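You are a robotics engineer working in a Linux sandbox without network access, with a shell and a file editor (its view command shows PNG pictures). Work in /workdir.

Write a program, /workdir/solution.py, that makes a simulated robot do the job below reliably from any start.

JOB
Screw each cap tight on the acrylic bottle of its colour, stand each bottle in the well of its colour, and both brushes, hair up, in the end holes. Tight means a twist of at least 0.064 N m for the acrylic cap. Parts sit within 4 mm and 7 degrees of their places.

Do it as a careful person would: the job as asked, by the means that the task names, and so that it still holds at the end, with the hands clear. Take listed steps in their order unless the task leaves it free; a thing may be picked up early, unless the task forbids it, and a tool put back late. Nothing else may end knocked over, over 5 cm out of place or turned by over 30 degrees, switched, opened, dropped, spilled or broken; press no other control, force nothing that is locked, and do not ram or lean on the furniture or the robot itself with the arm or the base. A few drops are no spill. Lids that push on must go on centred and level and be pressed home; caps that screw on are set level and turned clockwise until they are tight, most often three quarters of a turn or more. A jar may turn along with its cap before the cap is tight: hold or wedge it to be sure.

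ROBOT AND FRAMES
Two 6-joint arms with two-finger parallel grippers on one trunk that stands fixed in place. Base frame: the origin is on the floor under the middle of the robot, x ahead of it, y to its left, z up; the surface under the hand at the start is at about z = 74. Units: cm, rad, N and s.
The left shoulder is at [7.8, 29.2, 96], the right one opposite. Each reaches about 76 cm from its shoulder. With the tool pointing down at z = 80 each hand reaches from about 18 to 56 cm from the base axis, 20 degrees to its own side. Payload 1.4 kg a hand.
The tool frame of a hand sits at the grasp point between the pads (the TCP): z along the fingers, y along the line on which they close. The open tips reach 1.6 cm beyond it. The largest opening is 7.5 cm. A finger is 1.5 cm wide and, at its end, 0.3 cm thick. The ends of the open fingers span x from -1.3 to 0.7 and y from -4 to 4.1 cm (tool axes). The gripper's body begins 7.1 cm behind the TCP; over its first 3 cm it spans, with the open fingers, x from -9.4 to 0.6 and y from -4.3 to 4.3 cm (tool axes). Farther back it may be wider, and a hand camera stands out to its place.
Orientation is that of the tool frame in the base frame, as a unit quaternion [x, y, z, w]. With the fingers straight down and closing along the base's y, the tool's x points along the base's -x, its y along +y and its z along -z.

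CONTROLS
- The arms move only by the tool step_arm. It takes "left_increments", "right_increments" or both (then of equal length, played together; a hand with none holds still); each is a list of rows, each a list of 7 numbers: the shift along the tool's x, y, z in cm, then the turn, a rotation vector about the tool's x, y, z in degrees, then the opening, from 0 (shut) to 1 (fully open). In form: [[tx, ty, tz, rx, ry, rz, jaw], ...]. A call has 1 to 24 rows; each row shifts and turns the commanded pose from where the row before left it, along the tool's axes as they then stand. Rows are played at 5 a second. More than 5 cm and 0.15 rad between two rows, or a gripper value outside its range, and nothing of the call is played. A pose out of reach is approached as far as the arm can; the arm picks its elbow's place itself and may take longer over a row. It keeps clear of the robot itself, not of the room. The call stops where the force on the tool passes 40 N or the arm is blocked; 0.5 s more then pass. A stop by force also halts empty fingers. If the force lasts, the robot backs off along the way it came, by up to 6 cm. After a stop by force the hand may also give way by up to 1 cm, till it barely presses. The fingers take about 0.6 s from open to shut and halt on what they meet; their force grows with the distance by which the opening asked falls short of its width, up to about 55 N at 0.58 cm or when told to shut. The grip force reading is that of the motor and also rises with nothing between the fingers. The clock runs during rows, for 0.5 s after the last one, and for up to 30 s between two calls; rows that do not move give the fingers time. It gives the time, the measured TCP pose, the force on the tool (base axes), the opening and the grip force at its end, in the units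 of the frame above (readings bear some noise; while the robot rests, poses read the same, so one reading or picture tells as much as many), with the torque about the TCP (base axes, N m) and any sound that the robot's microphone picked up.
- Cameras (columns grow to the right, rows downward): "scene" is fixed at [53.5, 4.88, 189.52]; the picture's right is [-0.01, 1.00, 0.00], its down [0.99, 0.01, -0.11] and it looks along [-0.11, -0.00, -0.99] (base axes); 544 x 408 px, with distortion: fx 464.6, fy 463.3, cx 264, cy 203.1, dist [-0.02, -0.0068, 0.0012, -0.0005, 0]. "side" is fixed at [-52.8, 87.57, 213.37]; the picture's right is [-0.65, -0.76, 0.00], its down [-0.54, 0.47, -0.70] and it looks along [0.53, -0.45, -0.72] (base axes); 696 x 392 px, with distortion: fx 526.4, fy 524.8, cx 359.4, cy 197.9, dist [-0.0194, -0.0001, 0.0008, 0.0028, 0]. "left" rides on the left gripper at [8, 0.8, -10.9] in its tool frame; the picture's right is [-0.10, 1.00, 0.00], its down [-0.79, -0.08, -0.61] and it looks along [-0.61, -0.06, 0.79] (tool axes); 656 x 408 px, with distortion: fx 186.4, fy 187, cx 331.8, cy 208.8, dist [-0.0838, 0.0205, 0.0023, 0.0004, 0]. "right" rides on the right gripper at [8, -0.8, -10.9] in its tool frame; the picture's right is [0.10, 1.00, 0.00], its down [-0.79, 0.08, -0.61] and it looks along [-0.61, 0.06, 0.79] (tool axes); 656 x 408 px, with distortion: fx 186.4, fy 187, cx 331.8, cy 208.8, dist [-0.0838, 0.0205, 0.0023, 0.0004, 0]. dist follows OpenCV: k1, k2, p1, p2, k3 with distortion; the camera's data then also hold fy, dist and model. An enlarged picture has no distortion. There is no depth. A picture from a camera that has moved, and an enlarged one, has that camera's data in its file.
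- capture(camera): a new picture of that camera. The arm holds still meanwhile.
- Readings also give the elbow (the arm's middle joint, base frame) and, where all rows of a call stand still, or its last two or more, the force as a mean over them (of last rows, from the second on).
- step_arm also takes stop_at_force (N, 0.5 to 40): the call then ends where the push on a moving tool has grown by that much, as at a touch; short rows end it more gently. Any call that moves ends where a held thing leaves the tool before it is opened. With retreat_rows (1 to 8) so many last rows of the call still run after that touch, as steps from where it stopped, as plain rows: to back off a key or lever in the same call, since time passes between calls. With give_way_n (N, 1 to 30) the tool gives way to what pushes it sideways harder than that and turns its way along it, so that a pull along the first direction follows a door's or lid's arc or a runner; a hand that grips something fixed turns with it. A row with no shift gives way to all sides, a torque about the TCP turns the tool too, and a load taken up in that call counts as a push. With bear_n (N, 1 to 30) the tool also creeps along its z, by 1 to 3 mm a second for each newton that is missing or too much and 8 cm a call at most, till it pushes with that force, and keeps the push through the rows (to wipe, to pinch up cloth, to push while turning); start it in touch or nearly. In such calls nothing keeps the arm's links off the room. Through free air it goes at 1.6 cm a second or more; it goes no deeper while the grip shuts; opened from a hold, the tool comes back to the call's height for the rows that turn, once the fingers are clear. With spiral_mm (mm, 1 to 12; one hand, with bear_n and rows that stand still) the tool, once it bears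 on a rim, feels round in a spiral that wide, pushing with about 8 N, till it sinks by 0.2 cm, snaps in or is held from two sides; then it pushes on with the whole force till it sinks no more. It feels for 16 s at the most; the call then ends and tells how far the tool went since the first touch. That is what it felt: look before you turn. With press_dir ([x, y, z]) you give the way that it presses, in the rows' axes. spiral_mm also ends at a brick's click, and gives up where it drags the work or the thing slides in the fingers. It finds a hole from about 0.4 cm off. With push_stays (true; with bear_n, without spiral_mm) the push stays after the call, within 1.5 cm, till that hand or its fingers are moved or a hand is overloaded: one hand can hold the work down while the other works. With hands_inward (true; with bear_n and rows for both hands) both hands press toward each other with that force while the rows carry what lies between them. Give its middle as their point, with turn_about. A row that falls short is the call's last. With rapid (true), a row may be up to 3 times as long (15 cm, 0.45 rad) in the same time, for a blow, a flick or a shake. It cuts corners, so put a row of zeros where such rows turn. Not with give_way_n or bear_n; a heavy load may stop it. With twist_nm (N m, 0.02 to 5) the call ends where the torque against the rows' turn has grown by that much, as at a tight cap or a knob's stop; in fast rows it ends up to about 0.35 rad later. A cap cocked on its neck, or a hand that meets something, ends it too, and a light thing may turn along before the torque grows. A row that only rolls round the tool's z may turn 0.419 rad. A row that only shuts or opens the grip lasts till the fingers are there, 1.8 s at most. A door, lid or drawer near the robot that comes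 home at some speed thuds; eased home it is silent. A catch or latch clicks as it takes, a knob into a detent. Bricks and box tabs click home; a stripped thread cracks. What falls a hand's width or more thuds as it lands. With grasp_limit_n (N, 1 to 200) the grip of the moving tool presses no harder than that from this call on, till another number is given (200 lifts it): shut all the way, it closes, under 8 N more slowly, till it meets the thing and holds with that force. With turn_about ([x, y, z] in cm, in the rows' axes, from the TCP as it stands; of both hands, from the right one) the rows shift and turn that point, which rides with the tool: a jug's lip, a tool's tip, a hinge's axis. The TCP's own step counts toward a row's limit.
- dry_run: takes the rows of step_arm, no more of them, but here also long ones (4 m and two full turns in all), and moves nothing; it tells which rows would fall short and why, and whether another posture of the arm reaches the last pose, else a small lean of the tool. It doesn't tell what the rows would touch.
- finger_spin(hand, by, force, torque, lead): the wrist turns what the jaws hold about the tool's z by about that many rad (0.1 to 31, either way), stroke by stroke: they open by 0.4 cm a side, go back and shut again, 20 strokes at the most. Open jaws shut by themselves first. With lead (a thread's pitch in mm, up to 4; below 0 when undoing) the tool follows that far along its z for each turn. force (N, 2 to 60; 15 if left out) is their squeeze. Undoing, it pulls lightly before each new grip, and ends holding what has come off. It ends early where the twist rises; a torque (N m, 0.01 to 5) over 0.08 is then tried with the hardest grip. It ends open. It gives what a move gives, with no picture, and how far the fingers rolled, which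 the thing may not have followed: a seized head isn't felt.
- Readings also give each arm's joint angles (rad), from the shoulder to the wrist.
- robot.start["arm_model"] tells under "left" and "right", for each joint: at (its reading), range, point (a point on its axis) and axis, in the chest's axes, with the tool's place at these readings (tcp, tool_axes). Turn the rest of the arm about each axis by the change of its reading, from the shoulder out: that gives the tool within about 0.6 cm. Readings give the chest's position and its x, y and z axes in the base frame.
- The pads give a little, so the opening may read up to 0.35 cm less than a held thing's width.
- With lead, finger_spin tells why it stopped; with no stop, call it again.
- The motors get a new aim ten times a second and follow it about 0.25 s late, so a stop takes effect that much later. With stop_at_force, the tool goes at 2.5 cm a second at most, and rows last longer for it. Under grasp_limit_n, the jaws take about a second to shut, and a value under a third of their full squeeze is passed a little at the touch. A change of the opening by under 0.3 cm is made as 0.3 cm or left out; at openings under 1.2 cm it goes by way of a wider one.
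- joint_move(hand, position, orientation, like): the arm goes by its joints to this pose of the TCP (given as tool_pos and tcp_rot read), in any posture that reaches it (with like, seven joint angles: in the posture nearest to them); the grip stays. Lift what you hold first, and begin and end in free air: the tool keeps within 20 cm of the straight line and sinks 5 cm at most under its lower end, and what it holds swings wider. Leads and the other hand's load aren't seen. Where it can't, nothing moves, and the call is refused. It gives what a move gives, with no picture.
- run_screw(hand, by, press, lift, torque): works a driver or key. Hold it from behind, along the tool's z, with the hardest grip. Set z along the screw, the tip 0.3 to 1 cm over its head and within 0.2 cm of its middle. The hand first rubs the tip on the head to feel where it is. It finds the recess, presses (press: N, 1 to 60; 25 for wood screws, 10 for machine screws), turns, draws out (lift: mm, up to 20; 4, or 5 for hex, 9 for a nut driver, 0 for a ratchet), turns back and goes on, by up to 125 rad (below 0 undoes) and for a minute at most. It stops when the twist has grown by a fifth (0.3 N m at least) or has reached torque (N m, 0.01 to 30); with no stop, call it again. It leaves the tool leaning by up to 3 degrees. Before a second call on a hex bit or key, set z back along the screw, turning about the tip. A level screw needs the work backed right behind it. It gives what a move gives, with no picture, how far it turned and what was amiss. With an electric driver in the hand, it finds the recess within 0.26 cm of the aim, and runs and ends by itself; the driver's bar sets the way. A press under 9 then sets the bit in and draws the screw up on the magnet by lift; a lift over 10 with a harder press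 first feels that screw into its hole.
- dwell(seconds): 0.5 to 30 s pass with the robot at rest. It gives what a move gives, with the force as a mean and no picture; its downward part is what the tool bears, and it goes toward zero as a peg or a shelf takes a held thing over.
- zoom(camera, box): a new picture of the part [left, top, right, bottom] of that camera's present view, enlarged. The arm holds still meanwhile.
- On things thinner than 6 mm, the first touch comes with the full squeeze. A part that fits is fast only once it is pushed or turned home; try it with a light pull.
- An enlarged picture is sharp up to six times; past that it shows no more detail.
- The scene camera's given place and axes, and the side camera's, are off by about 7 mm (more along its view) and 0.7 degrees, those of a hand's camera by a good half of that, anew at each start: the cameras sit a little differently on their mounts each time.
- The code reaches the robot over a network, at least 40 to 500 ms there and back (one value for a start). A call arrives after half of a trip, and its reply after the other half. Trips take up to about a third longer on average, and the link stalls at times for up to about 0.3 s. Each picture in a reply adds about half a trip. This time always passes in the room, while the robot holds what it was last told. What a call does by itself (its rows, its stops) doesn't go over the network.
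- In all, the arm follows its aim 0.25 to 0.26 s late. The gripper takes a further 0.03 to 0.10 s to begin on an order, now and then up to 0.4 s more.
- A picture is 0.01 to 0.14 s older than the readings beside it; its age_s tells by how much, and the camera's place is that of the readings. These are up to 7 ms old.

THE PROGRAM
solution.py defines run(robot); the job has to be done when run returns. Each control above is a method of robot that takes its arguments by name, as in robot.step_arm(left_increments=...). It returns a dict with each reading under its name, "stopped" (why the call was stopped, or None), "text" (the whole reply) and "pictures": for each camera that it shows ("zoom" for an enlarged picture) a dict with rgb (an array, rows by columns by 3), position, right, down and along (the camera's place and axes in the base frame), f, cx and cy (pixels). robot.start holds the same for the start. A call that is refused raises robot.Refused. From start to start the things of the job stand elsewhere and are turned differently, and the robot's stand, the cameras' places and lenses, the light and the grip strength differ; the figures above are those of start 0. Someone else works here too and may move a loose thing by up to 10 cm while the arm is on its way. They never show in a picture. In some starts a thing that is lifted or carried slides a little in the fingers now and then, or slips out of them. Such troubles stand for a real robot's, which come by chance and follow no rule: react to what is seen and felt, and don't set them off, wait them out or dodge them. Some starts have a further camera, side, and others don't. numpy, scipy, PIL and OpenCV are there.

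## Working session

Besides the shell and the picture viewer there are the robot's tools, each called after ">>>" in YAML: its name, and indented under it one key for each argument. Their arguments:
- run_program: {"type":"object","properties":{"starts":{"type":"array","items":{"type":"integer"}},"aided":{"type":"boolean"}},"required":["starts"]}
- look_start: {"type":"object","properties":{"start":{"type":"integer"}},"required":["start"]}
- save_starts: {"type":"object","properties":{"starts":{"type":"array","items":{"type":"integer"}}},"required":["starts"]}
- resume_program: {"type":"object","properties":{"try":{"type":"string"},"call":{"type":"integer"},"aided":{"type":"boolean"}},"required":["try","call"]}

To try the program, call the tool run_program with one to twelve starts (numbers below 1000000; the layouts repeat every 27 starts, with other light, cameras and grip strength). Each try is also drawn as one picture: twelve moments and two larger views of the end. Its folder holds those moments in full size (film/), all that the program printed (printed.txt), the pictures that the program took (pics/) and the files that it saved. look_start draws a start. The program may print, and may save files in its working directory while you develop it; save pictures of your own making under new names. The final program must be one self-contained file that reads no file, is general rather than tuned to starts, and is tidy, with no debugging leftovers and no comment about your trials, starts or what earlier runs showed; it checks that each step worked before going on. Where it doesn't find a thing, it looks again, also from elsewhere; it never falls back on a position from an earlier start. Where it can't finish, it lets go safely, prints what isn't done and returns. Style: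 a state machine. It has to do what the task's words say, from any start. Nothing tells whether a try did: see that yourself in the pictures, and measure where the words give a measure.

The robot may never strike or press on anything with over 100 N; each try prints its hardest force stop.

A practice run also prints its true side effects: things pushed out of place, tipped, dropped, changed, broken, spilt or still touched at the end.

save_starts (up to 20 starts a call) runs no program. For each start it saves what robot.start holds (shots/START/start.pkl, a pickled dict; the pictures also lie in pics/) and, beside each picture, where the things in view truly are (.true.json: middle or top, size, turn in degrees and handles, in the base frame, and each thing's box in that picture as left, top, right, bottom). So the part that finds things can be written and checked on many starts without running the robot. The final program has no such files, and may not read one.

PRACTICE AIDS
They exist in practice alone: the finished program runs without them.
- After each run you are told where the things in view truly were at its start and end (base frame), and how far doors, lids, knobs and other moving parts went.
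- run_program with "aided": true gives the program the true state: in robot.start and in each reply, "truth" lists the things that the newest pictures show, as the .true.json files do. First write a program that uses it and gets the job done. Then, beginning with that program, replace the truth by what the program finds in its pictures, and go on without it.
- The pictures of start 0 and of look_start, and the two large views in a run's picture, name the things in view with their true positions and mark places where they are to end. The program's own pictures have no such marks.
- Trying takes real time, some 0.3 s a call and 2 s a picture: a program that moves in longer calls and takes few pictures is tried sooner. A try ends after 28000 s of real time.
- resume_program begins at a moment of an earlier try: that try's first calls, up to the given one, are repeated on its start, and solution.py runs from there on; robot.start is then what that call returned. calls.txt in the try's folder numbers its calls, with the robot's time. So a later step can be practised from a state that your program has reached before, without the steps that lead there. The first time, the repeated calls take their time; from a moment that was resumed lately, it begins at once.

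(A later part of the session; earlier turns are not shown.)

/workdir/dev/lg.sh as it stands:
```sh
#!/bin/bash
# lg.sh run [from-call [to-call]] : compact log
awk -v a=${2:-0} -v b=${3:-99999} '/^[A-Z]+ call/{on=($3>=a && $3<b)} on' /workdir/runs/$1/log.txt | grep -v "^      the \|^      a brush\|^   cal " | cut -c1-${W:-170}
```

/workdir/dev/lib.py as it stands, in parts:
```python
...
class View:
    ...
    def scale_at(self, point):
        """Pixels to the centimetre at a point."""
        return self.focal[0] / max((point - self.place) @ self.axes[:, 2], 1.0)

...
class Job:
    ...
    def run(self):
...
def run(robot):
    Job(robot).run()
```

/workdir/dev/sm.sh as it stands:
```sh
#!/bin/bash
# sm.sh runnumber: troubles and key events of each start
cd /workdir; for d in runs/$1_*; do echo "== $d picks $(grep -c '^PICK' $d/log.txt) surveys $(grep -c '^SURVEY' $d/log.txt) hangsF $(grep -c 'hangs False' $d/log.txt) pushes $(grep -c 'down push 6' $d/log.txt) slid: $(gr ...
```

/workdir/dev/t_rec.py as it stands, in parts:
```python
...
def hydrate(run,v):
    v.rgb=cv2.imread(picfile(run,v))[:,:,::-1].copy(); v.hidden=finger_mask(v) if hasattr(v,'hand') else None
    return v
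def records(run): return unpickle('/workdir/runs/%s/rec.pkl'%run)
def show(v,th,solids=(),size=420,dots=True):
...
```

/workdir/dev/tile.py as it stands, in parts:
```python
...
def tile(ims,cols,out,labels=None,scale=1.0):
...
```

>>> run_program:
  starts: [3,10,12,14,15,17,18,19,20,22,23,25]
  aided: true

```text
start 3: the simulator could not run this start; take another

start 10: the simulator could not run this start; take another

start 12: the program ran to its end; ended at 2188 s after 1148 calls; force stops 0; side effects: none; picture: runs/026_start12/film.png
truly, at the start (base frame, cm): acrylic bottle middle [67.4, -13.9, 79.0], turned 112.0 degrees; acrylic bottle middle [52.7, 24.2, 79.0], turned -155.0 degrees; acrylic bottle middle [43.4, -11.4, 79.0], turned -133.0 degrees; acrylic bottle middle [49.0, 42.3, 79.0], turned 23.0 degrees; acrylic bottle middle [67.8, 6.3, 79.0], turned -1.0 degrees; shader brush middle [41.0, 3.3, 76.3], turned -1.0 degrees; shader brush middle [45.8, 3.3, 76.3], turned -1.0 degrees; acrylic cap middle [37.7, 24.1, 75.6], turned 147.0 degrees; acrylic cap middle [56.0, -32.0, 75.6], turned -155.0 degrees; acrylic cap middle [44.7, 20.8, 75.6], turned -168.0 degrees; acrylic cap middle [43.8, -36.5, 75.6], turned 11.0 degrees; acrylic cap middle [50.6, -32.9, 75.6], turned 18.0 degrees; painting board middle [53.0, 3.0, 75.1], turned -90.0 degrees; paint stand middle [57.6, 3.0, 77.9], turned -90.0 degrees
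truly, at the end (base frame, cm): acrylic bottle middle [57.8, 13.8, 79.6], turned 114.0 degrees; acrylic bottle middle [57.8, 8.5, 79.6], turned 109.0 degrees; acrylic bottle middle [57.8, 3.1, 79.6], turned -144.0 degrees; acrylic bottle middle [57.9, -2.4, 79.6], turned -32.0 degrees; acrylic bottle middle [57.9, -7.8, 79.6], turned -54.0 degrees; shader brush middle [58.0, -12.3, 84.9], turned -15.0 degrees; shader brush middle [57.9, 18.2, 84.9], turned -14.0 degrees; acrylic cap middle [57.8, 13.8, 84.0], turned 148.0 degrees; acrylic cap middle [57.8, 8.5, 84.0], turned -11.0 degrees; acrylic cap middle [57.8, 3.1, 84.0], turned -150.0 degrees; acrylic cap middle [57.9, -2.4, 84.0], turned 64.0 degrees; acrylic cap middle [57.9, -7.8, 84.0], turned 29.0 degrees
PLACE: the cap of well 4 is no longer where it was
All caps are tight, and all bottles and brushes stand in their places.
calls 1148 t 2188.1 cpu 226

start 14: the program ran to its end; ended at 55 s after 66 calls; force stops 0; side effects: none; picture: runs/026_start14/film.png
truly, at the start (base frame, cm): acrylic bottle middle [41.0, -52.8, 75.8], turned 176.0 degrees; acrylic bottle middle [58.9, 21.7, 79.0], turned -1.0 degrees; acrylic bottle middle [39.5, -25.4, 79.0], turned -58.0 degrees; acrylic bottle middle [63.8, 14.5, 79.0], turned 69.0 degrees; acrylic bottle middle [62.0, -12.3, 79.0], turned 69.0 degrees; shader brush middle [36.0, -6.7, 76.3], turned -1.0 degrees; shader brush middle [40.8, -6.7, 76.3], turned -1.0 degrees; acrylic cap middle [49.5, 13.5, 75.6], turned 162.0 degrees; acrylic cap middle [31.7, -30.7, 75.6], turned -70.0 degrees; acrylic cap middle [33.2, 27.7, 75.6], turned 51.0 degrees; acrylic cap middle [45.4, -19.2, 75.6], turned -16.0 degrees; acrylic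 cap middle [55.2, -35.7, 75.6], turned -42.0 degrees; painting board middle [48.0, -7.0, 75.1], turned -90.0 degrees; paint stand middle [52.6, -7.0, 77.9], turned -90.0 degrees
truly, at the end (base frame, cm): acrylic bottle middle [41.0, -52.8, 75.8], turned 176.0 degrees; acrylic bottle middle [58.9, 21.7, 79.0], turned -1.0 degrees; acrylic bottle middle [39.5, -25.4, 79.0], turned -58.0 degrees; acrylic bottle middle [63.8, 14.5, 79.0], turned 69.0 degrees; acrylic bottle middle [62.0, -12.3, 79.0], turned 69.0 degrees; shader brush middle [36.0, -6.7, 76.3], turned -1.0 degrees; shader brush middle [40.8, -6.7, 76.3], turned -1.0 degrees; acrylic cap middle [49.5, 13.5, 75.6], turned 162.0 degrees; acrylic cap middle [31.7, -30.7, 75.6], turned -70.0 degrees; acrylic cap middle [33.2, 27.7, 75.6], turned 51.0 degrees; acrylic cap middle [45.4, -19.2, 75.6], turned -16.0 degrees; acrylic cap middle [55.2, -35.7, 75.6], turned -42.0 degrees; painting board middle [48.0, -7.0, 75.1], turned -90.0 degrees; paint stand middle [52.6, -7.0, 77.9], turned -90.0 degrees
START: 1.0026666666666666 is not a number from 0 to 1
START: 1.0026666666666666 is not a number from 0 to 1
START: 1.0026666666666666 is not a number from 0 to 1
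START: 1.0026666666666666 is not a number from 0 to 1
START: 1.0026666666666666 is not a number from 0 to 1
START: 1.0026666666666666 is not a number from 0 to 1
START: 1.0026666666666666 is not a number from 0 to 1
START: 1.0026666666666666 is not a number from 0 to 1
START: 1.0026666666666666 is not a number from 0 to 1
START: 1.0026666666666666 is not a number from 0 to 1
START: 1.0026666666666666 is not a number from 0 to 1
START: 1.0026666666666666 is not a number from 0 to 1
START: 1.0026666666666666 is not a number from 0 to 1
FINISH: 1.0026666666666666 is not a number from 0 to 1
Not done: the cap on the bottle of well 1 is not tight.
Not done: the cap on the bottle of well 2 is not tight.
Not done: the cap on the bottle of well 3 is not tight.
Not done: the cap on the bottle of well 4 is not tight.
Not done: the cap on the bottle of well 5 is not tight.
Not done: the bottle of well 1 is not in its place.
Not done: the bottle of well 2 is not in its place.
Not done: the bottle of well 3 is not in its place.
Not done: the bottle of well 4 is not in its place.
Not done: the bottle of well 5 is not in its place.
Not done: a brush is not in its place.
Not done: a brush is not in its place.
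calls 52 t 54.8 cpu 0

start 15: the program ran to its end; ended at 2347 s after 1180 calls; force stops 0; side effects: none; picture: runs/026_start15/film.png
truly, at the start (base frame, cm): acrylic bottle middle [42.6, -27.6, 79.0], turned 23.0 degrees; acrylic bottle middle [41.7, 31.4, 79.0], turned -60.0 degrees; acrylic bottle middle [47.6, -38.9, 79.0], turned 23.0 degrees; acrylic bottle middle [55.1, 10.1, 79.0], turned -30.0 degrees; acrylic bottle middle [48.6, 26.9, 79.0], turned -77.0 degrees; shader brush middle [31.0, -6.7, 76.3], turned -1.0 degrees; shader brush middle [35.8, -6.7, 76.3], turned -1.0 degrees; acrylic cap middle [32.4, 32.9, 75.6], turned -133.0 degrees; acrylic cap middle [25.8, -22.8, 75.5], turned -150.0 degrees; acrylic cap middle [54.9, 15.5, 75.6], turned -8.0 degrees; acrylic cap middle [27.4, -37.9, 75.6], turned -164.0 degrees; acrylic cap middle [31.5, -46.0, 75.6], turned -127.0 degrees; painting board middle [43.0, -7.0, 75.1], turned -90.0 degrees; paint stand middle [47.6, -7.0, 77.9], turned -90.0 degrees
truly, at the end (base frame, cm): acrylic bottle middle [47.9, 3.7, 79.6], turned -2.0 degrees; acrylic bottle middle [47.8, -1.7, 79.6], turned 30.0 degrees; acrylic bottle middle [47.8, -7.1, 79.6], turned 61.0 degrees; acrylic bottle middle [47.8, -12.3, 79.6], turned -93.0 degrees; acrylic bottle middle [47.8, -17.7, 79.6], turned -164.0 degrees; shader brush middle [48.1, -22.5, 84.9], turned -16.0 degrees; shader brush middle [47.8, 8.5, 84.9], turned -59.0 degrees; acrylic cap middle [47.9, 3.7, 84.0], turned -157.0 degrees; acrylic cap middle [47.8, -1.7, 84.0], turned -90.0 degrees; acrylic cap middle [47.8, -7.1, 84.0], turned 45.0 degrees; acrylic cap middle [47.8, -12.3, 84.0], turned 89.0 degrees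; acrylic cap middle [47.8, -17.7, 84.0], turned 149.0 degrees
PLACE: the bottle of well 1 is no longer where it was
All caps are tight, and all bottles and brushes stand in their places.
calls 1180 t 2346.9 cpu 224

start 17: the program ran to its end; ended at 2318 s after 1204 calls; force stops 0; side effects: none; picture: runs/026_start17/film.png
truly, at the start (base frame, cm): acrylic bottle middle [48.5, -22.5, 79.0], turned 158.0 degrees; acrylic bottle middle [47.5, 34.7, 79.0], turned -8.0 degrees; acrylic bottle middle [39.0, -20.4, 79.0], turned -48.0 degrees; acrylic bottle middle [56.0, 5.8, 79.0], turned -44.0 degrees; acrylic bottle middle [43.6, 22.9, 79.0], turned -121.0 degrees; shader brush middle [31.0, -1.7, 76.3], turned -1.0 degrees; shader brush middle [35.8, -1.7, 76.3], turned -1.0 degrees; acrylic cap middle [42.3, 39.2, 75.4], turned -114.0 degrees; acrylic cap middle [39.7, -36.2, 75.6], turned -63.0 degrees; acrylic cap middle [28.4, 28.5, 75.6], turned 25.0 degrees; acrylic cap middle [29.1, -41.9, 75.6], turned 129.0 degrees; acrylic cap middle [54.4, -15.8, 75.6], turned 34.0 degrees; painting board middle [43.0, -2.0, 75.1], turned -90.0 degrees; paint stand middle [47.6, -2.0, 77.9], turned -90.0 degrees
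truly, at the end (base frame, cm): acrylic bottle middle [47.9, 8.8, 79.6], turned 117.0 degrees; acrylic bottle middle [47.9, 3.3, 79.6], turned 39.0 degrees; acrylic bottle middle [48.0, -1.9, 79.6], turned 33.0 degrees; acrylic bottle middle [48.1, -7.4, 79.6], turned -30.0 degrees; acrylic bottle middle [48.1, -12.7, 79.6], turned 158.0 degrees; shader brush middle [47.9, 13.4, 84.9], turned -15.0 degrees; shader brush middle [48.2, -17.4, 84.9], turned -28.0 degrees; acrylic cap middle [47.9, 8.8, 84.0], turned 84.0 degrees; acrylic cap middle [47.9, 3.3, 84.0], turned 6.0 degrees; acrylic cap middle [48.0, -1.9, 84.0], turned 15.0 degrees; acrylic cap middle [48.1, -7.4, 84.0], turned -7.0 degrees; acrylic cap middle [48.0, -12.7, 84.0], turned 43.0 degrees
PICK: the cap of well 4 is not to be seen where it should be
PICK: the cap of well 5 is not to be seen where it should be
All caps are tight, and all bottles and brushes stand in their places.
calls 1204 t 2317.6 cpu 231

start 18: the program ran to its end; ended at 2688 s after 1446 calls; force stops 0; side effects: none; picture: runs/026_start18/film.png
truly, at the start (base frame, cm): acrylic bottle middle [37.3, -53.3, 75.7], turned -177.0 degrees; acrylic bottle middle [33.0, 26.1, 79.0], turned 17.0 degrees; acrylic bottle middle [53.2, -33.1, 79.0], turned -99.0 degrees; acrylic bottle middle [34.5, 15.5, 79.0], turned 53.0 degrees; acrylic bottle middle [63.9, -6.1, 79.0], turned -123.0 degrees; shader brush middle [36.0, -6.7, 76.3], turned -1.0 degrees; shader brush middle [40.8, -6.7, 76.3], turned -1.0 degrees; acrylic cap middle [45.4, 6.0, 75.6], turned 80.0 degrees; acrylic cap middle [42.3, -20.2, 75.6], turned -91.0 degrees; acrylic cap middle [46.4, 22.8, 75.6], turned 23.0 degrees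; acrylic cap middle [59.2, -35.4, 75.6], turned 34.0 degrees; acrylic cap middle [31.7, -39.2, 75.6], turned -132.0 degrees; painting board middle [48.0, -7.0, 75.1], turned -90.0 degrees; paint stand middle [52.6, -7.0, 77.9], turned -90.0 degrees
truly, at the end (base frame, cm): acrylic bottle middle [52.9, 3.9, 79.6], turned -136.0 degrees; acrylic bottle middle [52.8, -1.5, 79.6], turned -45.0 degrees; acrylic bottle middle [52.9, -7.1, 79.6], turned -71.0 degrees; acrylic bottle middle [52.9, -12.4, 79.6], turned 17.0 degrees; acrylic bottle middle [52.9, -17.8, 79.6], turned -131.0 degrees; shader brush middle [52.9, 8.2, 84.9], turned 45.0 degrees; shader brush middle [52.9, -22.3, 84.9], turned 30.0 degrees; acrylic cap middle [52.9, 3.9, 84.0], turned -143.0 degrees; acrylic cap middle [52.8, -1.5, 84.0], turned -30.0 degrees; acrylic cap middle [52.9, -7.1, 84.0], turned 9.0 degrees; acrylic cap middle [52.9, -12.4, 84.0], turned 58.0 degrees; acrylic cap middle [52.9, -17.8, 84.0], turned -100.0 degrees
PICK: the cap of well 2 is not to be seen where it should be
PLACE: the right arm was stopped: stopped in row 5 (right hand): the held thing left the tool; the commanded pose is now the measured one
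PLACE: the right arm was stopped: stopped in row 5 (right hand): the held thing left the tool; the commanded pose is now the measured one
All caps are tight, and all bottles and brushes stand in their places.
calls 1446 t 2688.0 cpu 263

start 19: the program did not end by itself; ended at 235 s after 108 calls; force stops 0; side effects: none; picture: runs/026_start19/film.png
truly, at the start (base frame, cm): acrylic bottle middle [59.3, -19.8, 79.0], turned -1.0 degrees; acrylic bottle middle [45.5, 40.3, 79.0], turned -153.0 degrees; acrylic bottle middle [63.0, -13.9, 79.0], turned -112.0 degrees; acrylic bottle middle [61.0, 32.5, 79.0], turned -155.0 degrees; acrylic bottle middle [35.5, 25.5, 79.0], turned -161.0 degrees; shader brush middle [36.0, 3.3, 76.3], turned -1.0 degrees; shader brush middle [40.8, 3.3, 76.3], turned -1.0 degrees; acrylic cap middle [39.9, 32.1, 75.6], turned -92.0 degrees; acrylic cap middle [34.7, -19.3, 75.6], turned -164.0 degrees; acrylic cap middle [33.6, 42.9, 75.6], turned 127.0 degrees; acrylic cap middle [39.1, -35.2, 75.6], turned 76.0 degrees; acrylic cap middle [46.2, -16.0, 75.6], turned -83.0 degrees; painting board middle [48.0, 3.0, 75.1], turned -90.0 degrees; paint stand middle [52.6, 3.0, 77.9], turned -90.0 degrees
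truly, at the end (base frame, cm): acrylic bottle middle [59.3, -19.8, 79.0], turned -1.0 degrees; acrylic bottle middle [45.5, 40.3, 79.0], turned -153.0 degrees; acrylic bottle middle [63.0, -13.9, 79.0], turned -112.0 degrees; acrylic bottle middle [61.0, 32.5, 79.0], turned -155.0 degrees; acrylic bottle middle [35.5, 25.5, 79.0], turned -161.0 degrees; shader brush middle [36.0, 3.3, 76.3], turned -1.0 degrees; shader brush middle [40.8, 3.3, 76.3], turned -1.0 degrees; acrylic cap middle [39.9, 32.1, 75.6], turned -92.0 degrees; acrylic cap middle [34.7, -19.3, 75.6], turned -164.0 degrees; acrylic cap middle [33.6, 42.9, 75.6], turned 127.0 degrees; acrylic cap middle [39.1, -35.2, 75.6], turned 76.0 degrees; acrylic cap middle [40.9, 19.1, 75.6], turned -39.0 degrees; painting board middle [48.0, 3.0, 75.1], turned -90.0 degrees; paint stand middle [52.6, 3.0, 77.9], turned -90.0 degrees

start 20: the program ran to its end; ended at 2634 s after 1303 calls; force stops 0; side effects: none; picture: runs/026_start20/film.png
truly, at the start (base frame, cm): acrylic bottle middle [62.8, -6.1, 79.0], turned 78.0 degrees; acrylic bottle middle [34.1, 29.8, 79.0], turned -53.0 degrees; acrylic bottle middle [40.9, -16.7, 79.0], turned 39.0 degrees; acrylic bottle middle [40.0, 17.3, 79.0], turned 31.0 degrees; acrylic bottle middle [43.3, 37.3, 79.0], turned 103.0 degrees; shader brush middle [36.0, -1.7, 76.3], turned -1.0 degrees; shader brush middle [40.8, -1.7, 76.3], turned -1.0 degrees; acrylic cap middle [53.3, 37.0, 75.6], turned 27.0 degrees; acrylic cap middle [44.2, -22.9, 75.6], turned 101.0 degrees; acrylic cap middle [37.8, 37.2, 75.6], turned 28.0 degrees; acrylic cap middle [62.5, -14.2, 75.6], turned 164.0 degrees; acrylic cap middle [34.6,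 -37.7, 75.6], turned 6.0 degrees; painting board middle [48.0, -2.0, 75.1], turned -90.0 degrees; paint stand middle [52.6, -2.0, 77.9], turned -90.0 degrees
truly, at the end (base frame, cm): acrylic bottle middle [52.9, 8.7, 79.6], turned 73.0 degrees; acrylic bottle middle [52.8, 3.4, 79.6], turned -30.0 degrees; acrylic bottle middle [52.8, -1.9, 79.6], turned 45.0 degrees; acrylic bottle middle [52.8, -7.5, 79.6], turned 16.0 degrees; acrylic bottle middle [52.8, -12.7, 79.6], turned -164.0 degrees; shader brush middle [52.9, -17.3, 84.9], turned -29.0 degrees; shader brush middle [52.6, 13.4, 84.9], turned -13.0 degrees; acrylic cap middle [52.9, 8.7, 84.0], turned -83.0 degrees; acrylic cap middle [52.8, 3.4, 84.0], turned -134.0 degrees; acrylic cap middle [52.8, -1.9, 84.0], turned -26.0 degrees; acrylic cap middle [52.8, -7.5, 84.0], turned -102.0 degrees; acrylic cap middle [52.8, -12.7, 84.0], turned -96.0 degrees
PLACE: the bottle of well 4 is not to be seen where it should be
RECOVER: the left arm can't reach that far
RECOVER: the left arm can't reach that far
PLACE: the left arm can't come down there
All caps are tight, and all bottles and brushes stand in their places.
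calls 1303 t 2634.0 cpu 253

start 22: the program ran to its end; ended at 2120 s after 1006 calls; force stops 0; side effects: none; picture: runs/026_start22/film.png
truly, at the start (base frame, cm): acrylic bottle middle [51.5, -26.2, 79.0], turned 13.0 degrees; acrylic bottle middle [36.5, 35.0, 79.0], turned 104.0 degrees; acrylic bottle middle [34.5, -17.3, 79.0], turned 127.0 degrees; acrylic bottle middle [27.2, 44.3, 75.7], turned -174.0 degrees; acrylic bottle middle [54.9, 12.3, 79.0], turned 7.0 degrees; shader brush middle [31.0, -1.7, 76.3], turned -1.0 degrees; shader brush middle [35.8, -1.7, 76.3], turned -1.0 degrees; acrylic cap middle [30.3, 19.2, 75.6], turned -46.0 degrees; acrylic cap middle [31.3, -41.4, 75.6], turned -173.0 degrees; acrylic cap middle [51.1, 28.5, 75.6], turned -173.0 degrees; acrylic cap middle [46.5, -40.6, 75.6], turned 78.0 degrees; acrylic cap middle [46.2, -35.2, 75.6], turned -90.0 degrees; painting board middle [43.0, -2.0, 75.1], turned -90.0 degrees; paint stand middle [47.6, -2.0, 77.9], turned -90.0 degrees
truly, at the end (base frame, cm): acrylic bottle middle [47.9, 8.7, 79.6], turned -17.0 degrees; acrylic bottle middle [47.9, 3.3, 79.6], turned 138.0 degrees; acrylic bottle middle [47.9, -2.1, 79.6], turned -150.0 degrees; acrylic bottle middle [47.8, -7.5, 79.6], turned 78.0 degrees; acrylic bottle middle [47.9, -12.8, 79.6], turned -74.0 degrees; shader brush middle [47.8, -17.5, 84.9], turned 0.0 degrees; shader brush middle [47.9, 13.2, 84.9], turned -14.0 degrees; acrylic cap middle [47.9, 8.7, 84.0], turned -167.0 degrees; acrylic cap middle [47.9, 3.3, 84.0], turned -167.0 degrees; acrylic cap middle [47.9, -2.1, 84.0], turned 75.0 degrees; acrylic cap middle [47.8, -7.5, 84.0], turned 155.0 degrees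; acrylic cap middle [47.9, -12.8, 84.0], turned 55.0 degrees
All caps are tight, and all bottles and brushes stand in their places.
calls 1006 t 2120.0 cpu 195

start 23: the program ran to its end; ended at 1836 s after 897 calls; force stops 0; side effects: none; picture: runs/026_start23/film.png
truly, at the start (base frame, cm): acrylic bottle middle [31.1, -46.9, 79.0], turned -164.0 degrees; acrylic bottle middle [36.8, 12.4, 79.0], turned -126.0 degrees; acrylic bottle middle [46.5, -47.6, 79.0], turned 71.0 degrees; acrylic bottle middle [49.5, -1.0, 79.0], turned 37.0 degrees; acrylic bottle middle [26.6, 14.0, 79.0], turned -10.0 degrees; shader brush middle [26.0, -11.7, 76.3], turned -1.0 degrees; shader brush middle [30.8, -11.7, 76.3], turned -1.0 degrees; acrylic cap middle [20.2, 8.0, 75.4], turned 82.0 degrees; acrylic cap middle [24.7, -34.5, 75.6], turned 176.0 degrees; acrylic cap middle [22.0, 19.3, 75.6], turned -79.0 degrees; acrylic cap middle [25.4, -27.7, 75.6], turned 50.0 degrees; acrylic cap middle [49.9, -25.0, 75.6], turned -161.0 degrees; paint stand middle [42.6, -12.0, 77.9], turned -90.0 degrees; painting board middle [38.0, -12.0, 75.1], turned -90.0 degrees; paint stand leaflet middle [67.9, -21.1, 87.3], turned -85.0 degrees
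truly, at the end (base frame, cm): acrylic bottle middle [42.9, -1.2, 79.6], turned -63.0 degrees; acrylic bottle middle [43.0, -6.6, 79.6], turned 151.0 degrees; acrylic bottle middle [42.9, -12.0, 79.6], turned 104.0 degrees; acrylic bottle middle [42.9, -17.4, 79.6], turned 10.0 degrees; acrylic bottle middle [42.9, -22.7, 79.6], turned 45.0 degrees; shader brush middle [43.0, -27.2, 84.9], turned 93.0 degrees; shader brush middle [42.9, 3.3, 84.9], turned 60.0 degrees; acrylic cap middle [42.9, -1.2, 84.0], turned 140.0 degrees; acrylic cap middle [43.0, -6.6, 84.0], turned 168.0 degrees; acrylic cap middle [42.9, -12.0, 84.0], turned 89.0 degrees; acrylic cap middle [42.9, -17.4, 84.0], turned -6.0 degrees; acrylic cap middle [42.9, -22.7, 84.0], turned 136.0 degrees
All caps are tight, and all bottles and brushes stand in their places.
calls 897 t 1836.2 cpu 176

start 25: the program ran to its end; ended at 44 s after 66 calls; force stops 0; side effects: none; picture: runs/026_start25/film.png
truly, at the start (base frame, cm): acrylic bottle middle [47.6, -20.9, 79.0], turned -178.0 degrees; acrylic bottle middle [22.4, 27.2, 79.0], turned -82.0 degrees; acrylic bottle middle [41.0, -32.7, 79.0], turned -168.0 degrees; acrylic bottle middle [49.5, 5.1, 79.0], turned -127.0 degrees; acrylic bottle middle [22.2, 40.8, 79.0], turned -3.0 degrees; shader brush middle [26.0, 3.3, 76.3], turned -1.0 degrees; shader brush middle [30.8, 3.3, 76.3], turned -1.0 degrees; acrylic cap middle [37.3, 25.4, 75.6], turned -172.0 degrees; acrylic cap middle [40.1, -27.0, 75.6], turned -28.0 degrees; acrylic cap middle [35.8, 34.7, 75.6], turned 177.0 degrees; acrylic cap middle [20.4, -14.3, 75.4], turned -83.0 degrees; acrylic cap middle [36.2, -6.5, 75.6], turned -157.0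 degrees; paint stand middle [42.6, 3.0, 77.9], turned -90.0 degrees; painting board middle [38.0, 3.0, 75.1], turned -90.0 degrees; paint stand leaflet middle [68.5, 6.8, 87.3], turned -96.0 degrees
truly, at the end (base frame, cm): acrylic bottle middle [47.6, -20.9, 79.0], turned -178.0 degrees; acrylic bottle middle [22.4, 27.2, 79.0], turned -82.0 degrees; acrylic bottle middle [41.0, -32.7, 79.0], turned -168.0 degrees; acrylic bottle middle [49.5, 5.1, 79.0], turned -127.0 degrees; acrylic bottle middle [22.2, 40.8, 79.0], turned -3.0 degrees; shader brush middle [26.0, 3.3, 76.3], turned -1.0 degrees; shader brush middle [30.8, 3.3, 76.3], turned -1.0 degrees; acrylic cap middle [37.3, 25.4, 75.6], turned -172.0 degrees; acrylic cap middle [40.1, -27.0, 75.6], turned -28.0 degrees; acrylic cap middle [35.8, 34.7, 75.6], turned 177.0 degrees; acrylic cap middle [20.4, -14.3, 75.4], turned -83.0 degrees; acrylic cap middle [36.2, -6.5, 75.6], turned -157.0 degrees; paint stand middle [42.6, 3.0, 77.9], turned -90.0 degrees; painting board middle [38.0, 3.0, 75.1], turned -90.0 degrees; paint stand leaflet middle [68.5, 6.8, 87.3], turned -96.0 degrees
START: 1.0013333333333334 is not a number from 0 to 1
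START: 1.0013333333333334 is not a number from 0 to 1
START: 1.0013333333333334 is not a number from 0 to 1
START: 1.0013333333333334 is not a number from 0 to 1
START: 1.0013333333333334 is not a number from 0 to 1
START: 1.0013333333333334 is not a number from 0 to 1
START: 1.0013333333333334 is not a number from 0 to 1
START: 1.0013333333333334 is not a number from 0 to 1
START: 1.0013333333333334 is not a number from 0 to 1
START: 1.0013333333333334 is not a number from 0 to 1
START: 1.0013333333333334 is not a number from 0 to 1
START: 1.0013333333333334 is not a number from 0 to 1
START: 1.0013333333333334 is not a number from 0 to 1
FINISH: 1.0013333333333334 is not a number from 0 to 1
Not done: the cap on the bottle of well 1 is not tight.
Not done: the cap on the bottle of well 2 is not tight.
Not done: the cap on the bottle of well 3 is not tight.
Not done: the cap on the bottle of well 4 is not tight.
Not done: the cap on the bottle of well 5 is not tight.
Not done: the bottle of well 1 is not in its place.
Not done: the bottle of well 2 is not in its place.
Not done: the bottle of well 3 is not in its place.
Not done: the bottle of well 4 is not in its place.
Not done: the bottle of well 5 is not in its place.
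Not done: a brush is not in its place.
Not done: a brush is not in its place.
calls 52 t 44.1 cpu 0
```

```bash
cd /workdir; free -m; cat /sys/fs/cgroup/memory.max /sys/fs/cgroup/memory.peak /sys/fs/cgroup/memory.events 2>/dev/null; df -h /workdir | tail -1; ls runs | grep 026; ls -la runs/026_start19 runs/026_start3 | head -40; tail -n 5 runs/026_start19/log.txt runs/026_start19/printed.txt | cut -c1-200; dev/sm.sh 026 | grep -v "not a number"
```

```text
               total        used        free      shared  buff/cache   available
Mem:            3984         320        3706          13         164        3664
Swap:              0           0           0
/dev/vda        252G  5.2G   77G   7% /
026_start10
026_start12
026_start14
026_start15
026_start17
026_start18
026_start19
026_start20
026_start22
026_start23
026_start25
026_start3
runs/026_start19:
total 1448
drwxr-xr-x  4 agent agent    4096 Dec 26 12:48 .
drwxr-xr-x 63 agent agent    4096 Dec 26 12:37 ..
-rw-r--r--  1 agent agent    1946 Jan  1  1970 calls.txt
-rw-r--r--  1 agent agent   37254 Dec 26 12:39 ck_102.pkl
-rw-r--r--  1 agent agent   22479 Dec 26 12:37 ck_46.pkl
-rw-r--r--  1 agent agent   36526 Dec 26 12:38 ck_81.pkl
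drwxr-xr-x  2 agent agent    4096 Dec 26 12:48 film
-rw-r--r--  1 agent agent 1235614 Jan  1  1970 film.png
-rw-r--r--  1 agent agent    2911 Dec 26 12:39 log.txt
drwxr-xr-x  2 agent agent    4096 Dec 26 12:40 pics
-rw-r--r--  1 agent agent       0 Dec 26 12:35 printed.txt
-rw-r--r--  1 agent agent  115058 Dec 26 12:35 solution.py

runs/026_start3:
total 332
drwxr-xr-x  4 agent agent   4096 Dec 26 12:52 .
drwxr-xr-x 63 agent agent   4096 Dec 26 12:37 ..
drwxr-xr-x  2 agent agent  12288 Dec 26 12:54 .link
-rw-r--r--  1 agent agent  37255 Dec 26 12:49 ck_110.pkl
-rw-r--r--  1 agent agent  37205 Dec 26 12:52 ck_153.pkl
-rw-r--r--  1 agent agent  38340 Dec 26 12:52 ck_156.pkl
-rw-r--r--  1 agent agent  22479 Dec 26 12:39 ck_49.pkl
-rw-r--r--  1 agent agent  36525 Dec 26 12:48 ck_84.pkl
-rw-r--r--  1 agent agent   6048 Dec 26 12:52 log.txt
drwxr-xr-x  2 agent agent   4096 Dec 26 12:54 pics
-rw-r--r--  1 agent agent     53 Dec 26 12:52 printed.txt
-rw-r--r--  1 agent agent 115058 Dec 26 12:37 solution.py
==> runs/026_start19/log.txt <==
      down push 0: off [ 0.01 -0.02  0.15] F [-0.5 -0.5  3.2]
      fit #102 cap L2.12 sp 0.25 share 0.92 n 59/64 paint 0.86 d [ 0.13 -0.02  0.21] err [ 0.23 -0.12  0.26] tilt 0.5/0
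    placed the cap of well 1 [39.68 21.02 74.81]  ([40.9, 19.1, 75.6], -39.0, 0) None
CHOOSE call 102 t 218 cpu 22 
PICK call 102 t 218 cpu 22 the cap of well 1 left cost 1.54 lean 0 held 0 from [39.68 21.01 75.87] -> [34.01 27.45 82.9 ] ONTO

==> runs/026_start19/printed.txt <==
== runs/026_start10 picks 1 surveys 1 hangsF 0 pushes 3 slid:  
== runs/026_start12 picks 24 surveys 2 hangsF 0 pushes 15 slid:  calls 1148 t 2188.1 cpu 226
   PLACE 88:       ABSENT #90 the cap of well 4 share 0.49 n 33 paint 0.00
   PLACE 88:   !!! Trouble('the cap of well 4 is no longer where it was') 
== runs/026_start14 picks 0 surveys 0 hangsF 0 pushes 0 slid:  calls 52 t 54.8 cpu 0
== runs/026_start15 picks 24 surveys 2 hangsF 0 pushes 15 slid:  calls 1180 t 2346.9 cpu 224
   PLACE 1013:       ABSENT #1015 the bottle of well 1 share 0.43 n 25 paint 0.25
   PLACE 1013:   !!! Trouble('the bottle of well 1 is no longer where it was') 
== runs/026_start17 picks 23 surveys 3 hangsF 0 pushes 19 slid:  calls 1204 t 2317.6 cpu 231
   PICK 495:   !!! Trouble('the cap of well 4 is not to be seen where it should be') 
   TIGHTEN 600:       ABSENT #602 the bottle of well 4 share 0.48 n 44 paint 0.01
   PICK 669:   !!! Trouble('the cap of well 5 is not to be seen where it should be') 
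== runs/026_start18 picks 26 surveys 4 hangsF 4 pushes 24 slid: 0.51 0.81 0.55 1.96 1.54  calls 1446 t 2688.0 cpu 263
   PICK 222:   !!! Trouble('the cap of well 2 is not to be seen where it should be') 
   PLACE 1078:   !!! Trouble('the right arm was stopped: stopped in row 5 (right hand): the held thing left the tool; the commanded pose is now the me
   PLACE 1272:   !!! Trouble('the right arm was stopped: stopped in row 5 (right hand): the held thing left the tool; the commanded pose is now the me
== runs/026_start19 picks 2 surveys 1 hangsF 0 pushes 0 slid:  
== runs/026_start20 picks 24 surveys 3 hangsF 2 pushes 17 slid: 0.61 1.03 1.39  calls 1303 t 2634.0 cpu 253
   PLACE 578:   !!! Trouble('the bottle of well 4 is not to be seen where it should be') 
   RECOVER 610:   !!! Trouble("the left arm can't reach that far") 
   RECOVER 617:   !!! Trouble("the left arm can't reach that far") 
   PLACE 681:   !!! Trouble("the left arm can't come down there") 
== runs/026_start22 picks 19 surveys 1 hangsF 0 pushes 15 slid: 0.46 0.46  calls 1006 t 2120.0 cpu 195
   TIGHTEN 548:       ABSENT #550 the bottle of well 4 share 0.49 n 45 paint 0.03
== runs/026_start23 picks 16 surveys 1 hangsF 0 pushes 15 slid: 0.52  calls 897 t 1836.2 cpu 176
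   TIGHTEN 131:       ABSENT #136 the bottle of well 1 share 0.49 n 44 paint 0.29
   TIGHTEN 515:       ABSENT #517 the bottle of well 4 share 0.48 n 44 paint 0.14
== runs/026_start25 picks 0 surveys 0 hangsF 0 pushes 0 slid:  calls 52 t 44.1 cpu 0
== runs/026_start3 picks 2 surveys 2 hangsF 0 pushes 3 slid:  TIGHTEN: the cap of well 5 is no longer where it was
   TIGHTEN 153:       ABSENT #155 the cap of well 5 share 0.29 n 17 paint 0.43
   TIGHTEN 153:   !!! Trouble('the cap of well 5 is no longer where it was') 
```

```bash
cd /workdir; dmesg 2>/dev/null | tail -5; cat > dev/t_show.py <<'E'
import sys; sys.path.insert(0,'/workdir/dev')
from t_rec import *
# t_show.py run:call[:name] ... : best (or absent) fit per view
ims=[];labs=[]
for a in sys.argv[1:]:
    run,c,*name=a.split(':'); R=[r for r in records(run) if r['views'][0].call==int(c) and (not name or name[0] in str(r['thing']))]
    r=max(R,key=lambda r:r['share'])
    for v in r['views']:
        v=hydrate(run,v); ims.append(show(v,r['out'],r['solids'],size=330)); labs.append('%s %s %.2f %.0fpx'%(run[4:],c,r['share'],v.scale_at(r['out'].middle)))
    print(a,r['thing'].middle,r['out'].middle,r['truth'] and (r['truth'][0],r['truth'][1]['centre'],r['truth'][1]['tilt']))
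tile(ims,4,'view/a.png',labs)
E
for x in "17 495 505" "17 669 678" "18 222 232"; do set -- $x; W=170 dev/lg.sh 026_start$1 $2 $3 | head -8; done; python3 dev/t_show.py "026_start12:90:cap of well 4" "026_start15:1015:bottle of well 1"
```

```text
CHOOSE call 495 t 1024 cpu 139 
PICK call 495 t 1024 cpu 142 the cap of well 4 right cost 5.01 lean 5 held 5 from [ 40.59 -37.04  75.68] -> [31.25 11.23 74.6 ] 
      fit #500 cap L2.12 sp 0.25 share 0.06 n 4/67 paint 0.00 d [1.08 0.44 0.06] err [ 1.13 -7.56  0.12] tilt 0.1/0
      fit #500 cap L2.12 sp 0.80 share 0.04 n 3/67 paint 0.00 d [ 1.03  0.64 -0.02] err [ 1.08 -7.36  0.04] tilt 0.0/0
      fit #500 cap L2.12 sp 0.25 share 0.18 n 1/67+20/49 paint 0.00 d [-0.14  0.08 -0.03] err [-0.09 -7.92  0.03] tilt 0.0/0
  !!! Trouble('the cap of well 4 is not to be seen where it should be') 
RECOVER call 501 t 1038 cpu 143 
SURVEY call 502 t 1040 cpu 143 
CHOOSE call 669 t 1366 cpu 167 
PICK call 669 t 1366 cpu 170 the cap of well 5 left cost 4.54 lean 1 held 0 from [43.82 38.67 75.17] -> [41.22  7.15 74.6 ] 
      fit #674 cap L2.12 sp 0.25 share 0.60 n 39/65 paint 0.86 d [-0.04  0.08  0.04] err [ 0.01  0.43 -0.3 ] tilt 0.1/15
      fit #674 cap L2.12 sp 0.80 share 0.55 n 36/65 paint 0.86 d [-0.03  0.08  0.02] err [ 0.01  0.43 -0.31] tilt 0.1/15
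      fit #674 cap L2.12 sp 0.25 share 0.61 n 35/65+31/43 paint 0.00 d [-0.09  0.02  0.07] err [-0.04  0.37 -0.27] tilt 0.4/15
  !!! Trouble('the cap of well 5 is not to be seen where it should be') 
RECOVER call 675 t 1376 cpu 171 
SURVEY call 676 t 1378 cpu 171 
CHOOSE call 222 t 429 cpu 81 
PICK call 222 t 429 cpu 84 the cap of well 2 right cost 5.49 lean 20 held -20 from [ 58.44 -35.31  75.67] -> [38.07  9.07 74.6 ] 
      fit #227 cap L2.12 sp 0.25 share 0.22 n 2/9 paint 0.50 d [ 0.27 -0.14  0.04] err [ 0.33 -0.18  0.1 ] tilt 0.0/0
      fit #227 cap L2.12 sp 0.80 share 0.44 n 4/9 paint 0.50 d [ 0.38 -0.16  0.  ] err [ 0.44 -0.2   0.06] tilt 0.0/0
      fit #227 cap L2.12 sp 0.25 share 0.65 n 4/9+9/11 paint 0.16 d [ 0.23 -0.13  0.05] err [ 0.29 -0.16  0.11] tilt 0.0/0
  !!! Trouble('the cap of well 2 is not to be seen where it should be') 
RECOVER call 228 t 502 cpu 124 
SURVEY call 229 t 504 cpu 124 
026_start12:90:cap of well 4 [ 56.27 -31.6   75.66] [ 56.56 -31.75  75.69] (array([ 0.33, -0.14,  0.09]), [56.0, -32.0, 75.6], 0)
026_start15:1015:bottle of well 1 [ 48.46 -16.37  80.21] [ 47.84 -16.5   80.24] (array([-0.52, -0.19,  0.11]), [47.8, -17.7, 79.6], 0)
```

View /workdir/view/a.png

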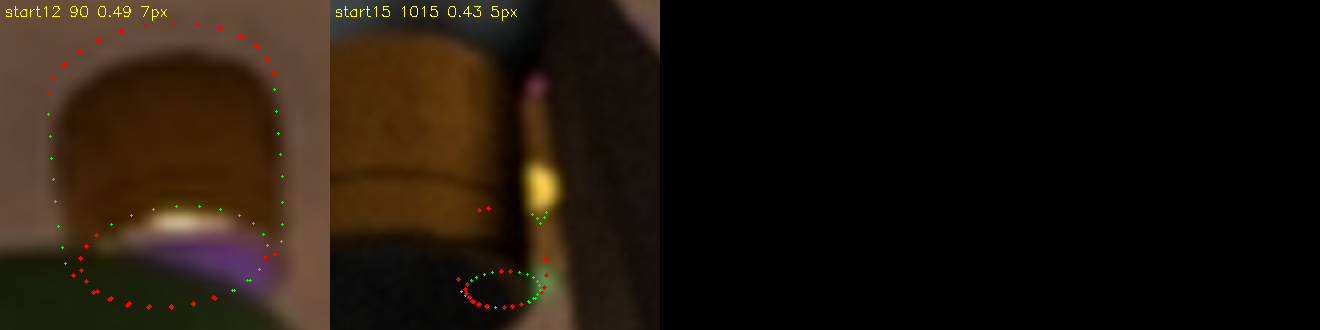

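```bash
cd /workdir; W=180 dev/lg.sh 026_start20 566 700 | grep -v "^  *the \|^  *a brush\|stand #\|   cal" | head -90
```

```text
CHOOSE call 566 t 1204 cpu 151 
PICK call 566 t 1204 cpu 151 the cap of well 4 left cost 1.71 lean 0 held 0 from [36.42 10.18 75.67] -> [33.46 28.   82.95] ONTO
      fit #574 cap L2.12 sp 0.25 share 0.79 n 53/67 paint 0.86 d [-0.   -0.35 -0.11] err [ 0.21 -0.29 -0.05] tilt 0.2/0
      fit #576 cap L2.12 sp 0.25 share 0.88 n 59/67 paint 0.86 d [-0.04 -0.   -0.17] err [ 0.17 -0.3  -0.11] tilt 0.3/0
      settle 0.08/0.09 n577
      closed gap 2.66 off [ 0.04 -0.06  0.05]
PLACE call 578 t 1230 cpu 152 
      fit #580 cap L2.12 sp 0.10 share 0.77 n 42/43+15/31 paint 0.86 d [-0.14 -0.07 -0.05] err [ 0.45  0.05 -0.16] tilt 0.3/0
      fit #580 cap L2.12 sp 0.50 share 0.85 n 40/43+20/28 paint 0.89 d [-0.43 -0.08  0.3 ] err [0.16 0.03 0.19] tilt 6.4/0
    load [ 0.21 -0.07  1.29] [-0.  0. -1.] slid 0.17
      fit #583 cap L2.12 sp 0.10 share 0.68 n 37/44+13/29 paint 0.86 d [-0.02 -0.04  0.06] err [ 0.29  0.08 -0.07] tilt 0.3/0
      fit #583 cap L2.12 sp 0.50 share 0.83 n 40/44+19/27 paint 0.86 d [-0.2  -0.02  0.32] err [0.11 0.1  0.19] tilt 5.7/0
    load [ 0.42 -0.09  0.97] [ 0.1  0.  -1. ] slid 0.45
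      fit #583 bottle L8.82 sp 0.25 share 0.62 n 50/81 paint 0.57 d [0.2  0.01 0.02] err [0.33 0.05 0.02] tilt 0.9/0
      fit #583 bottle L8.82 sp 0.80 share 0.78 n 62/79 paint 0.57 d [ 0.22 -0.01 -0.01] err [ 0.35  0.03 -0.01] tilt 0.8/0
      settle 0.14/0.15 n585
      fit #586 cap L2.12 sp 0.10 share 0.86 n 39/44+21/26 paint 0.86 d [-0.02  0.   -0.  ] err [0.08 0.12 0.15] tilt 0.1/6
      fit #586 cap L2.12 sp 0.50 share 0.86 n 39/44+22/27 paint 0.86 d [-0.02  0.   -0.  ] err [0.08 0.12 0.15] tilt 0.1/6
    load [ 0.44 -0.09  0.98] [ 0.1   0.   -0.99] slid 0.03
      fit #586 bottle L8.82 sp 0.25 share 0.88 n 56/64 paint 0.44 d [-0.16  0.1   0.02] err [0.25 0.14 0.02] tilt 0.6/0
      settle 0.06/0.07 n588
      down push 0: off [0.01 0.   0.35] F [ 1.4 -0.6 11.6]
      down push 6: off [-0.2   0.02  0.17] F [ 0.9  0.  14.2]
      settle 0.06/0.07 n591
      down push 0: off [-0.62 -0.04  0.38] F [-1.   0.1  8.5]
      down push 6: off [-1.33  0.05  0.42] F [ 0.2  0.5 11.2]
      settle 0.07/0.07 n597
      down push 0: off [ 0.    0.01 -0.01] F [-0.6 -0.8  2.6]
      down push 6: off [ 0.05 -0.03  0.03] F [-3.   0.4  8.7]
      fit #602 bottle L8.82 sp 0.10 share 0.43 n 13/50+47/88 paint 0.28 d [0.27 0.08 0.15] err [-0.28 -0.58 -1.23] tilt 0.3/8
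      fit #602 bottle L8.82 sp 0.10 share 0.46 n 11/40+32/54 paint 0.46 d [ 0.13 -0.16 -0.  ] err [-0.44 -0.01  0.01] tilt 1.5/8
    hangs False ([34.8, 30.6, 80.4], -51.0, 8)
      fit #606 bottle L8.82 sp 0.10 share 0.40 n 12/69+50/87 paint 0.30 d [-0.02  0.24  0.02] err [-0.57  0.38 -4.06] tilt 1.3/8
      fit #606 bottle L8.82 sp 0.10 share 0.43 n 11/39+29/53 paint 0.54 d [ 0.11 -0.13  0.01] err [-0.42 -0.01  0.05] tilt 2.1/8
    hangs False ([34.8, 29.8, 83.1], -50.0, 8)
      fit #608 cap L2.12 sp 0.10 share 0.66 n 31/49+19/27 paint 0.88 d [-0.1  -0.06 -0.02] err [0.04 0.07 0.01] tilt 1.7/8
      fit #608 cap L2.12 sp 0.50 share 0.72 n 34/48+21/28 paint 0.78 d [-0.03 -0.04 -0.03] err [0.11 0.09 0.  ] tilt 12.7/8
      fit #608 cap L2.12 sp 0.10 share 0.60 n 29/48 paint 0.86 d [-0.14 -0.05  0.01] err [0.   0.07 0.04] tilt 1.1/8
      fit #608 cap L2.12 sp 0.50 share 0.84 n 38/45 paint 0.86 d [-0.12 -0.01  0.2 ] err [0.03 0.11 0.23] tilt 13.1/8
    load [ 0.58 -0.1   0.79] [ 0.32  0.   -0.95] slid 0.39
      fit #608 bottle L8.82 sp 0.25 share 0.24 n 17/71 paint 0.00 d [0.25 0.41 0.02] err [-0.26  0.56 -4.08] tilt 0.4/8
      fit #608 bottle L8.82 sp 0.80 share 0.32 n 23/72 paint 0.00 d [-0.97  1.64  0.  ] err [-1.48  1.8  -4.1 ] tilt 0.4/8
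      fit #608 bottle L8.82 sp 0.25 share 0.36 n 20/73+38/88 paint 0.00 d [0.25 0.47 0.02] err [-0.26  0.63 -4.08] tilt 0.5/8
  !!! Trouble('the bottle of well 4 is not to be seen where it should be') 
RECOVER call 610 t 1273 cpu 156 
      fit #613 cap L2.12 sp 0.10 share 0.82 n 34/44+25/28 paint 0.88 d [0.03 0.03 0.01] err [-0.07 -0.1   0.34] tilt 24.4/19
      fit #613 cap L2.12 sp 0.50 share 0.79 n 33/43+22/27 paint 0.86 d [ 0.07  0.02 -0.03] err [-0.03 -0.12  0.3 ] tilt 25.2/19
    load [ 0.55 -0.07  0.78] [ 0.33  0.   -0.94] slid 0.05
      fit #616 cap L2.12 sp 0.10 share 0.47 n 19/47+14/23 paint 0.50 d [-0.03 -0.06  0.11] err [-0.04 -0.02  0.26] tilt 23.4/64
      fit #616 cap L2.12 sp 0.50 share 0.75 n 30/35+22/34 paint 0.90 d [-0.05  0.02  0.02] err [-0.06  0.07  0.17] tilt 56.3/64
    load [ 0.6  -0.05  0.75] [ 0.78  0.   -0.63] slid 0.61
  !!! Trouble("the left arm can't reach that far") 
RECOVER call 617 t 1286 cpu 157 
      fit #621 cap L2.12 sp 0.10 share 0.81 n 41/41+17/31 paint 0.88 d [-0.1  -0.05 -0.03] err [0.21 0.24 0.39] tilt 25.4/33
      fit #621 cap L2.12 sp 0.50 share 0.86 n 36/39+20/26 paint 0.88 d [-0.09 -0.04 -0.33] err [0.23 0.25 0.08] tilt 31.5/33
    load [0.63 0.05 0.8 ] [ 0.78  0.01 -0.62] slid 0.12
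      fit #624 cap L2.12 sp 0.10 share 0.43 n 16/43+13/24 paint 0.50 d [-0.03 -0.01 -0.01] err [0.14 0.47 0.18] tilt 22.2/58
      fit #624 cap L2.12 sp 0.50 share 0.69 n 29/45+20/26 paint 0.90 d [ 0.01 -0.08 -0.51] err [ 0.18  0.4  -0.32] tilt 53.7/58
    load [0.45 0.04 1.28] [ 0.99  0.01 -0.11] slid 1.03
  !!! Trouble("the left arm can't reach that far") 
RECOVER call 625 t 1300 cpu 159 
      fit #629 cap L2.12 sp 0.10 share 0.79 n 35/47+31/37 paint 0.64 d [ 0.11 -0.15  0.09] err [ 0.26 -0.04 -0.04] tilt 90.1/97
      fit #629 cap L2.12 sp 0.50 share 0.94 n 47/48+34/38 paint 0.66 d [ 0.05 -0.19  0.13] err [ 0.21 -0.07 -0.01] tilt 97.3/97
    load [ 0.39 -0.15  1.16] [1.   0.01 0.01] slid 0.33
      fit #632 cap L2.12 sp 0.10 share 0.85 n 41/48+28/33 paint 0.71 d [ 0.03  0.   -0.  ] err [ 0.22  0.   -0.09] tilt 97.7/97
      fit #632 cap L2.12 sp 0.50 share 0.83 n 42/50+27/33 paint 0.72 d [ 0.01 -0.    0.03] err [ 0.2  -0.   -0.06] tilt 97.8/97
    load [ 0.36 -0.14  1.17] [1.   0.01 0.02] slid 0.03
      settle 0.16/0.20 n634
      down push 0: off [0.02 0.02 0.26] F [-7.   0.6  4.6]
      fit #638 cap L2.12 sp 0.15 share 0.89 n 54/61 paint 0.86 d [ 0.09 -0.16  0.27] err [ 0.39  0.04 -0.02] tilt 91.2/90
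    placed the cap of well 4 [51.49 22.   76.3 ]  ([50.7, 23.8, 76.3], 88.0, 90) None
SURVEY call 638 t 1325 cpu 161 
CHOOSE call 674 t 1385 cpu 175 
PICK call 674 t 1385 cpu 177 the bottle of well 4 left cost 5.14 lean 25 held 70 from [54.16 21.86 76.43] -> [36.35 30.22 74.6 ] 
      fit #679 bottle L8.82 sp 0.15 share 0.62 n 56/90 paint 0.10 d [ 0.42 -0.15 -0.  ] err [ 0.37 -0.08  0.13] tilt 84.7/90
      fit #679 bottle L10.45 sp 0.15 share 0.88 n 91/103 paint 0.64 d [ 0.18 -0.14 -0.22] err [ 0.13 -0.07 -0.1 ] tilt 90.1/90
      fit #679 bottle L10.25 sp 0.15 share 0.82 n 85/104 paint 0.68 d [-0.06 -0.13 -0.25] err [-0.11 -0.06 -0.14] tilt 89.2/90
      fit #679 bottle L10.05 sp 0.15 share 0.85 n 89/105 paint 0.70 d [-0.19 -0.13 -0.17] err [-0.23 -0.07 -0.03] tilt 91.2/90
      fit #679 bottle L9.85 sp 0.15 share 0.81 n 85/105 paint 0.73 d [-0.4  -0.12 -0.22] err [-0.44 -0.06 -0.08] tilt 90.6/90
      settle 0.08/0.09 n680
      closed gap 2.62 off [-0.01 -0.1  -0.03]
PLACE call 681 t 1414 cpu 179 
  !!! Trouble("the left arm can't come down there") 
RECOVER call 681 t 1414 cpu 179 
      fit #684 bottle L10.45 sp 0.10 share 0.85 n 52/59+46/56 paint 0.54 d [ 0.06 -0.04  0.09] err [-0.02  0.18  0.11] tilt 89.3/89
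      fit #684 bottle L10.45 sp 0.50 share 0.88 n 53/59+48/56 paint 0.54 d [ 0.09 -0.02  0.08] err [0.01 0.2  0.1 ] tilt 89.2/89
    load [-4.06  0.01  2.28] [ 0.94 -0.02 -0.35] slid 0.15
      fit #687 bottle L10.45 sp 0.10 share 0.86 n 48/58+48/54 paint 0.49 d [ 0.01  0.04 -0.02] err [0.07 0.13 0.1 ] tilt 88.8/89
      fit #687 bottle L10.45 sp 0.50 share 0.87 n 49/58+48/54 paint 0.47 d [-0.01  0.06 -0.01] err [0.05 0.16 0.11] tilt 88.8/89
    load [-4.03  0.04  2.29] [ 0.93 -0.03 -0.36] slid 0.13
```

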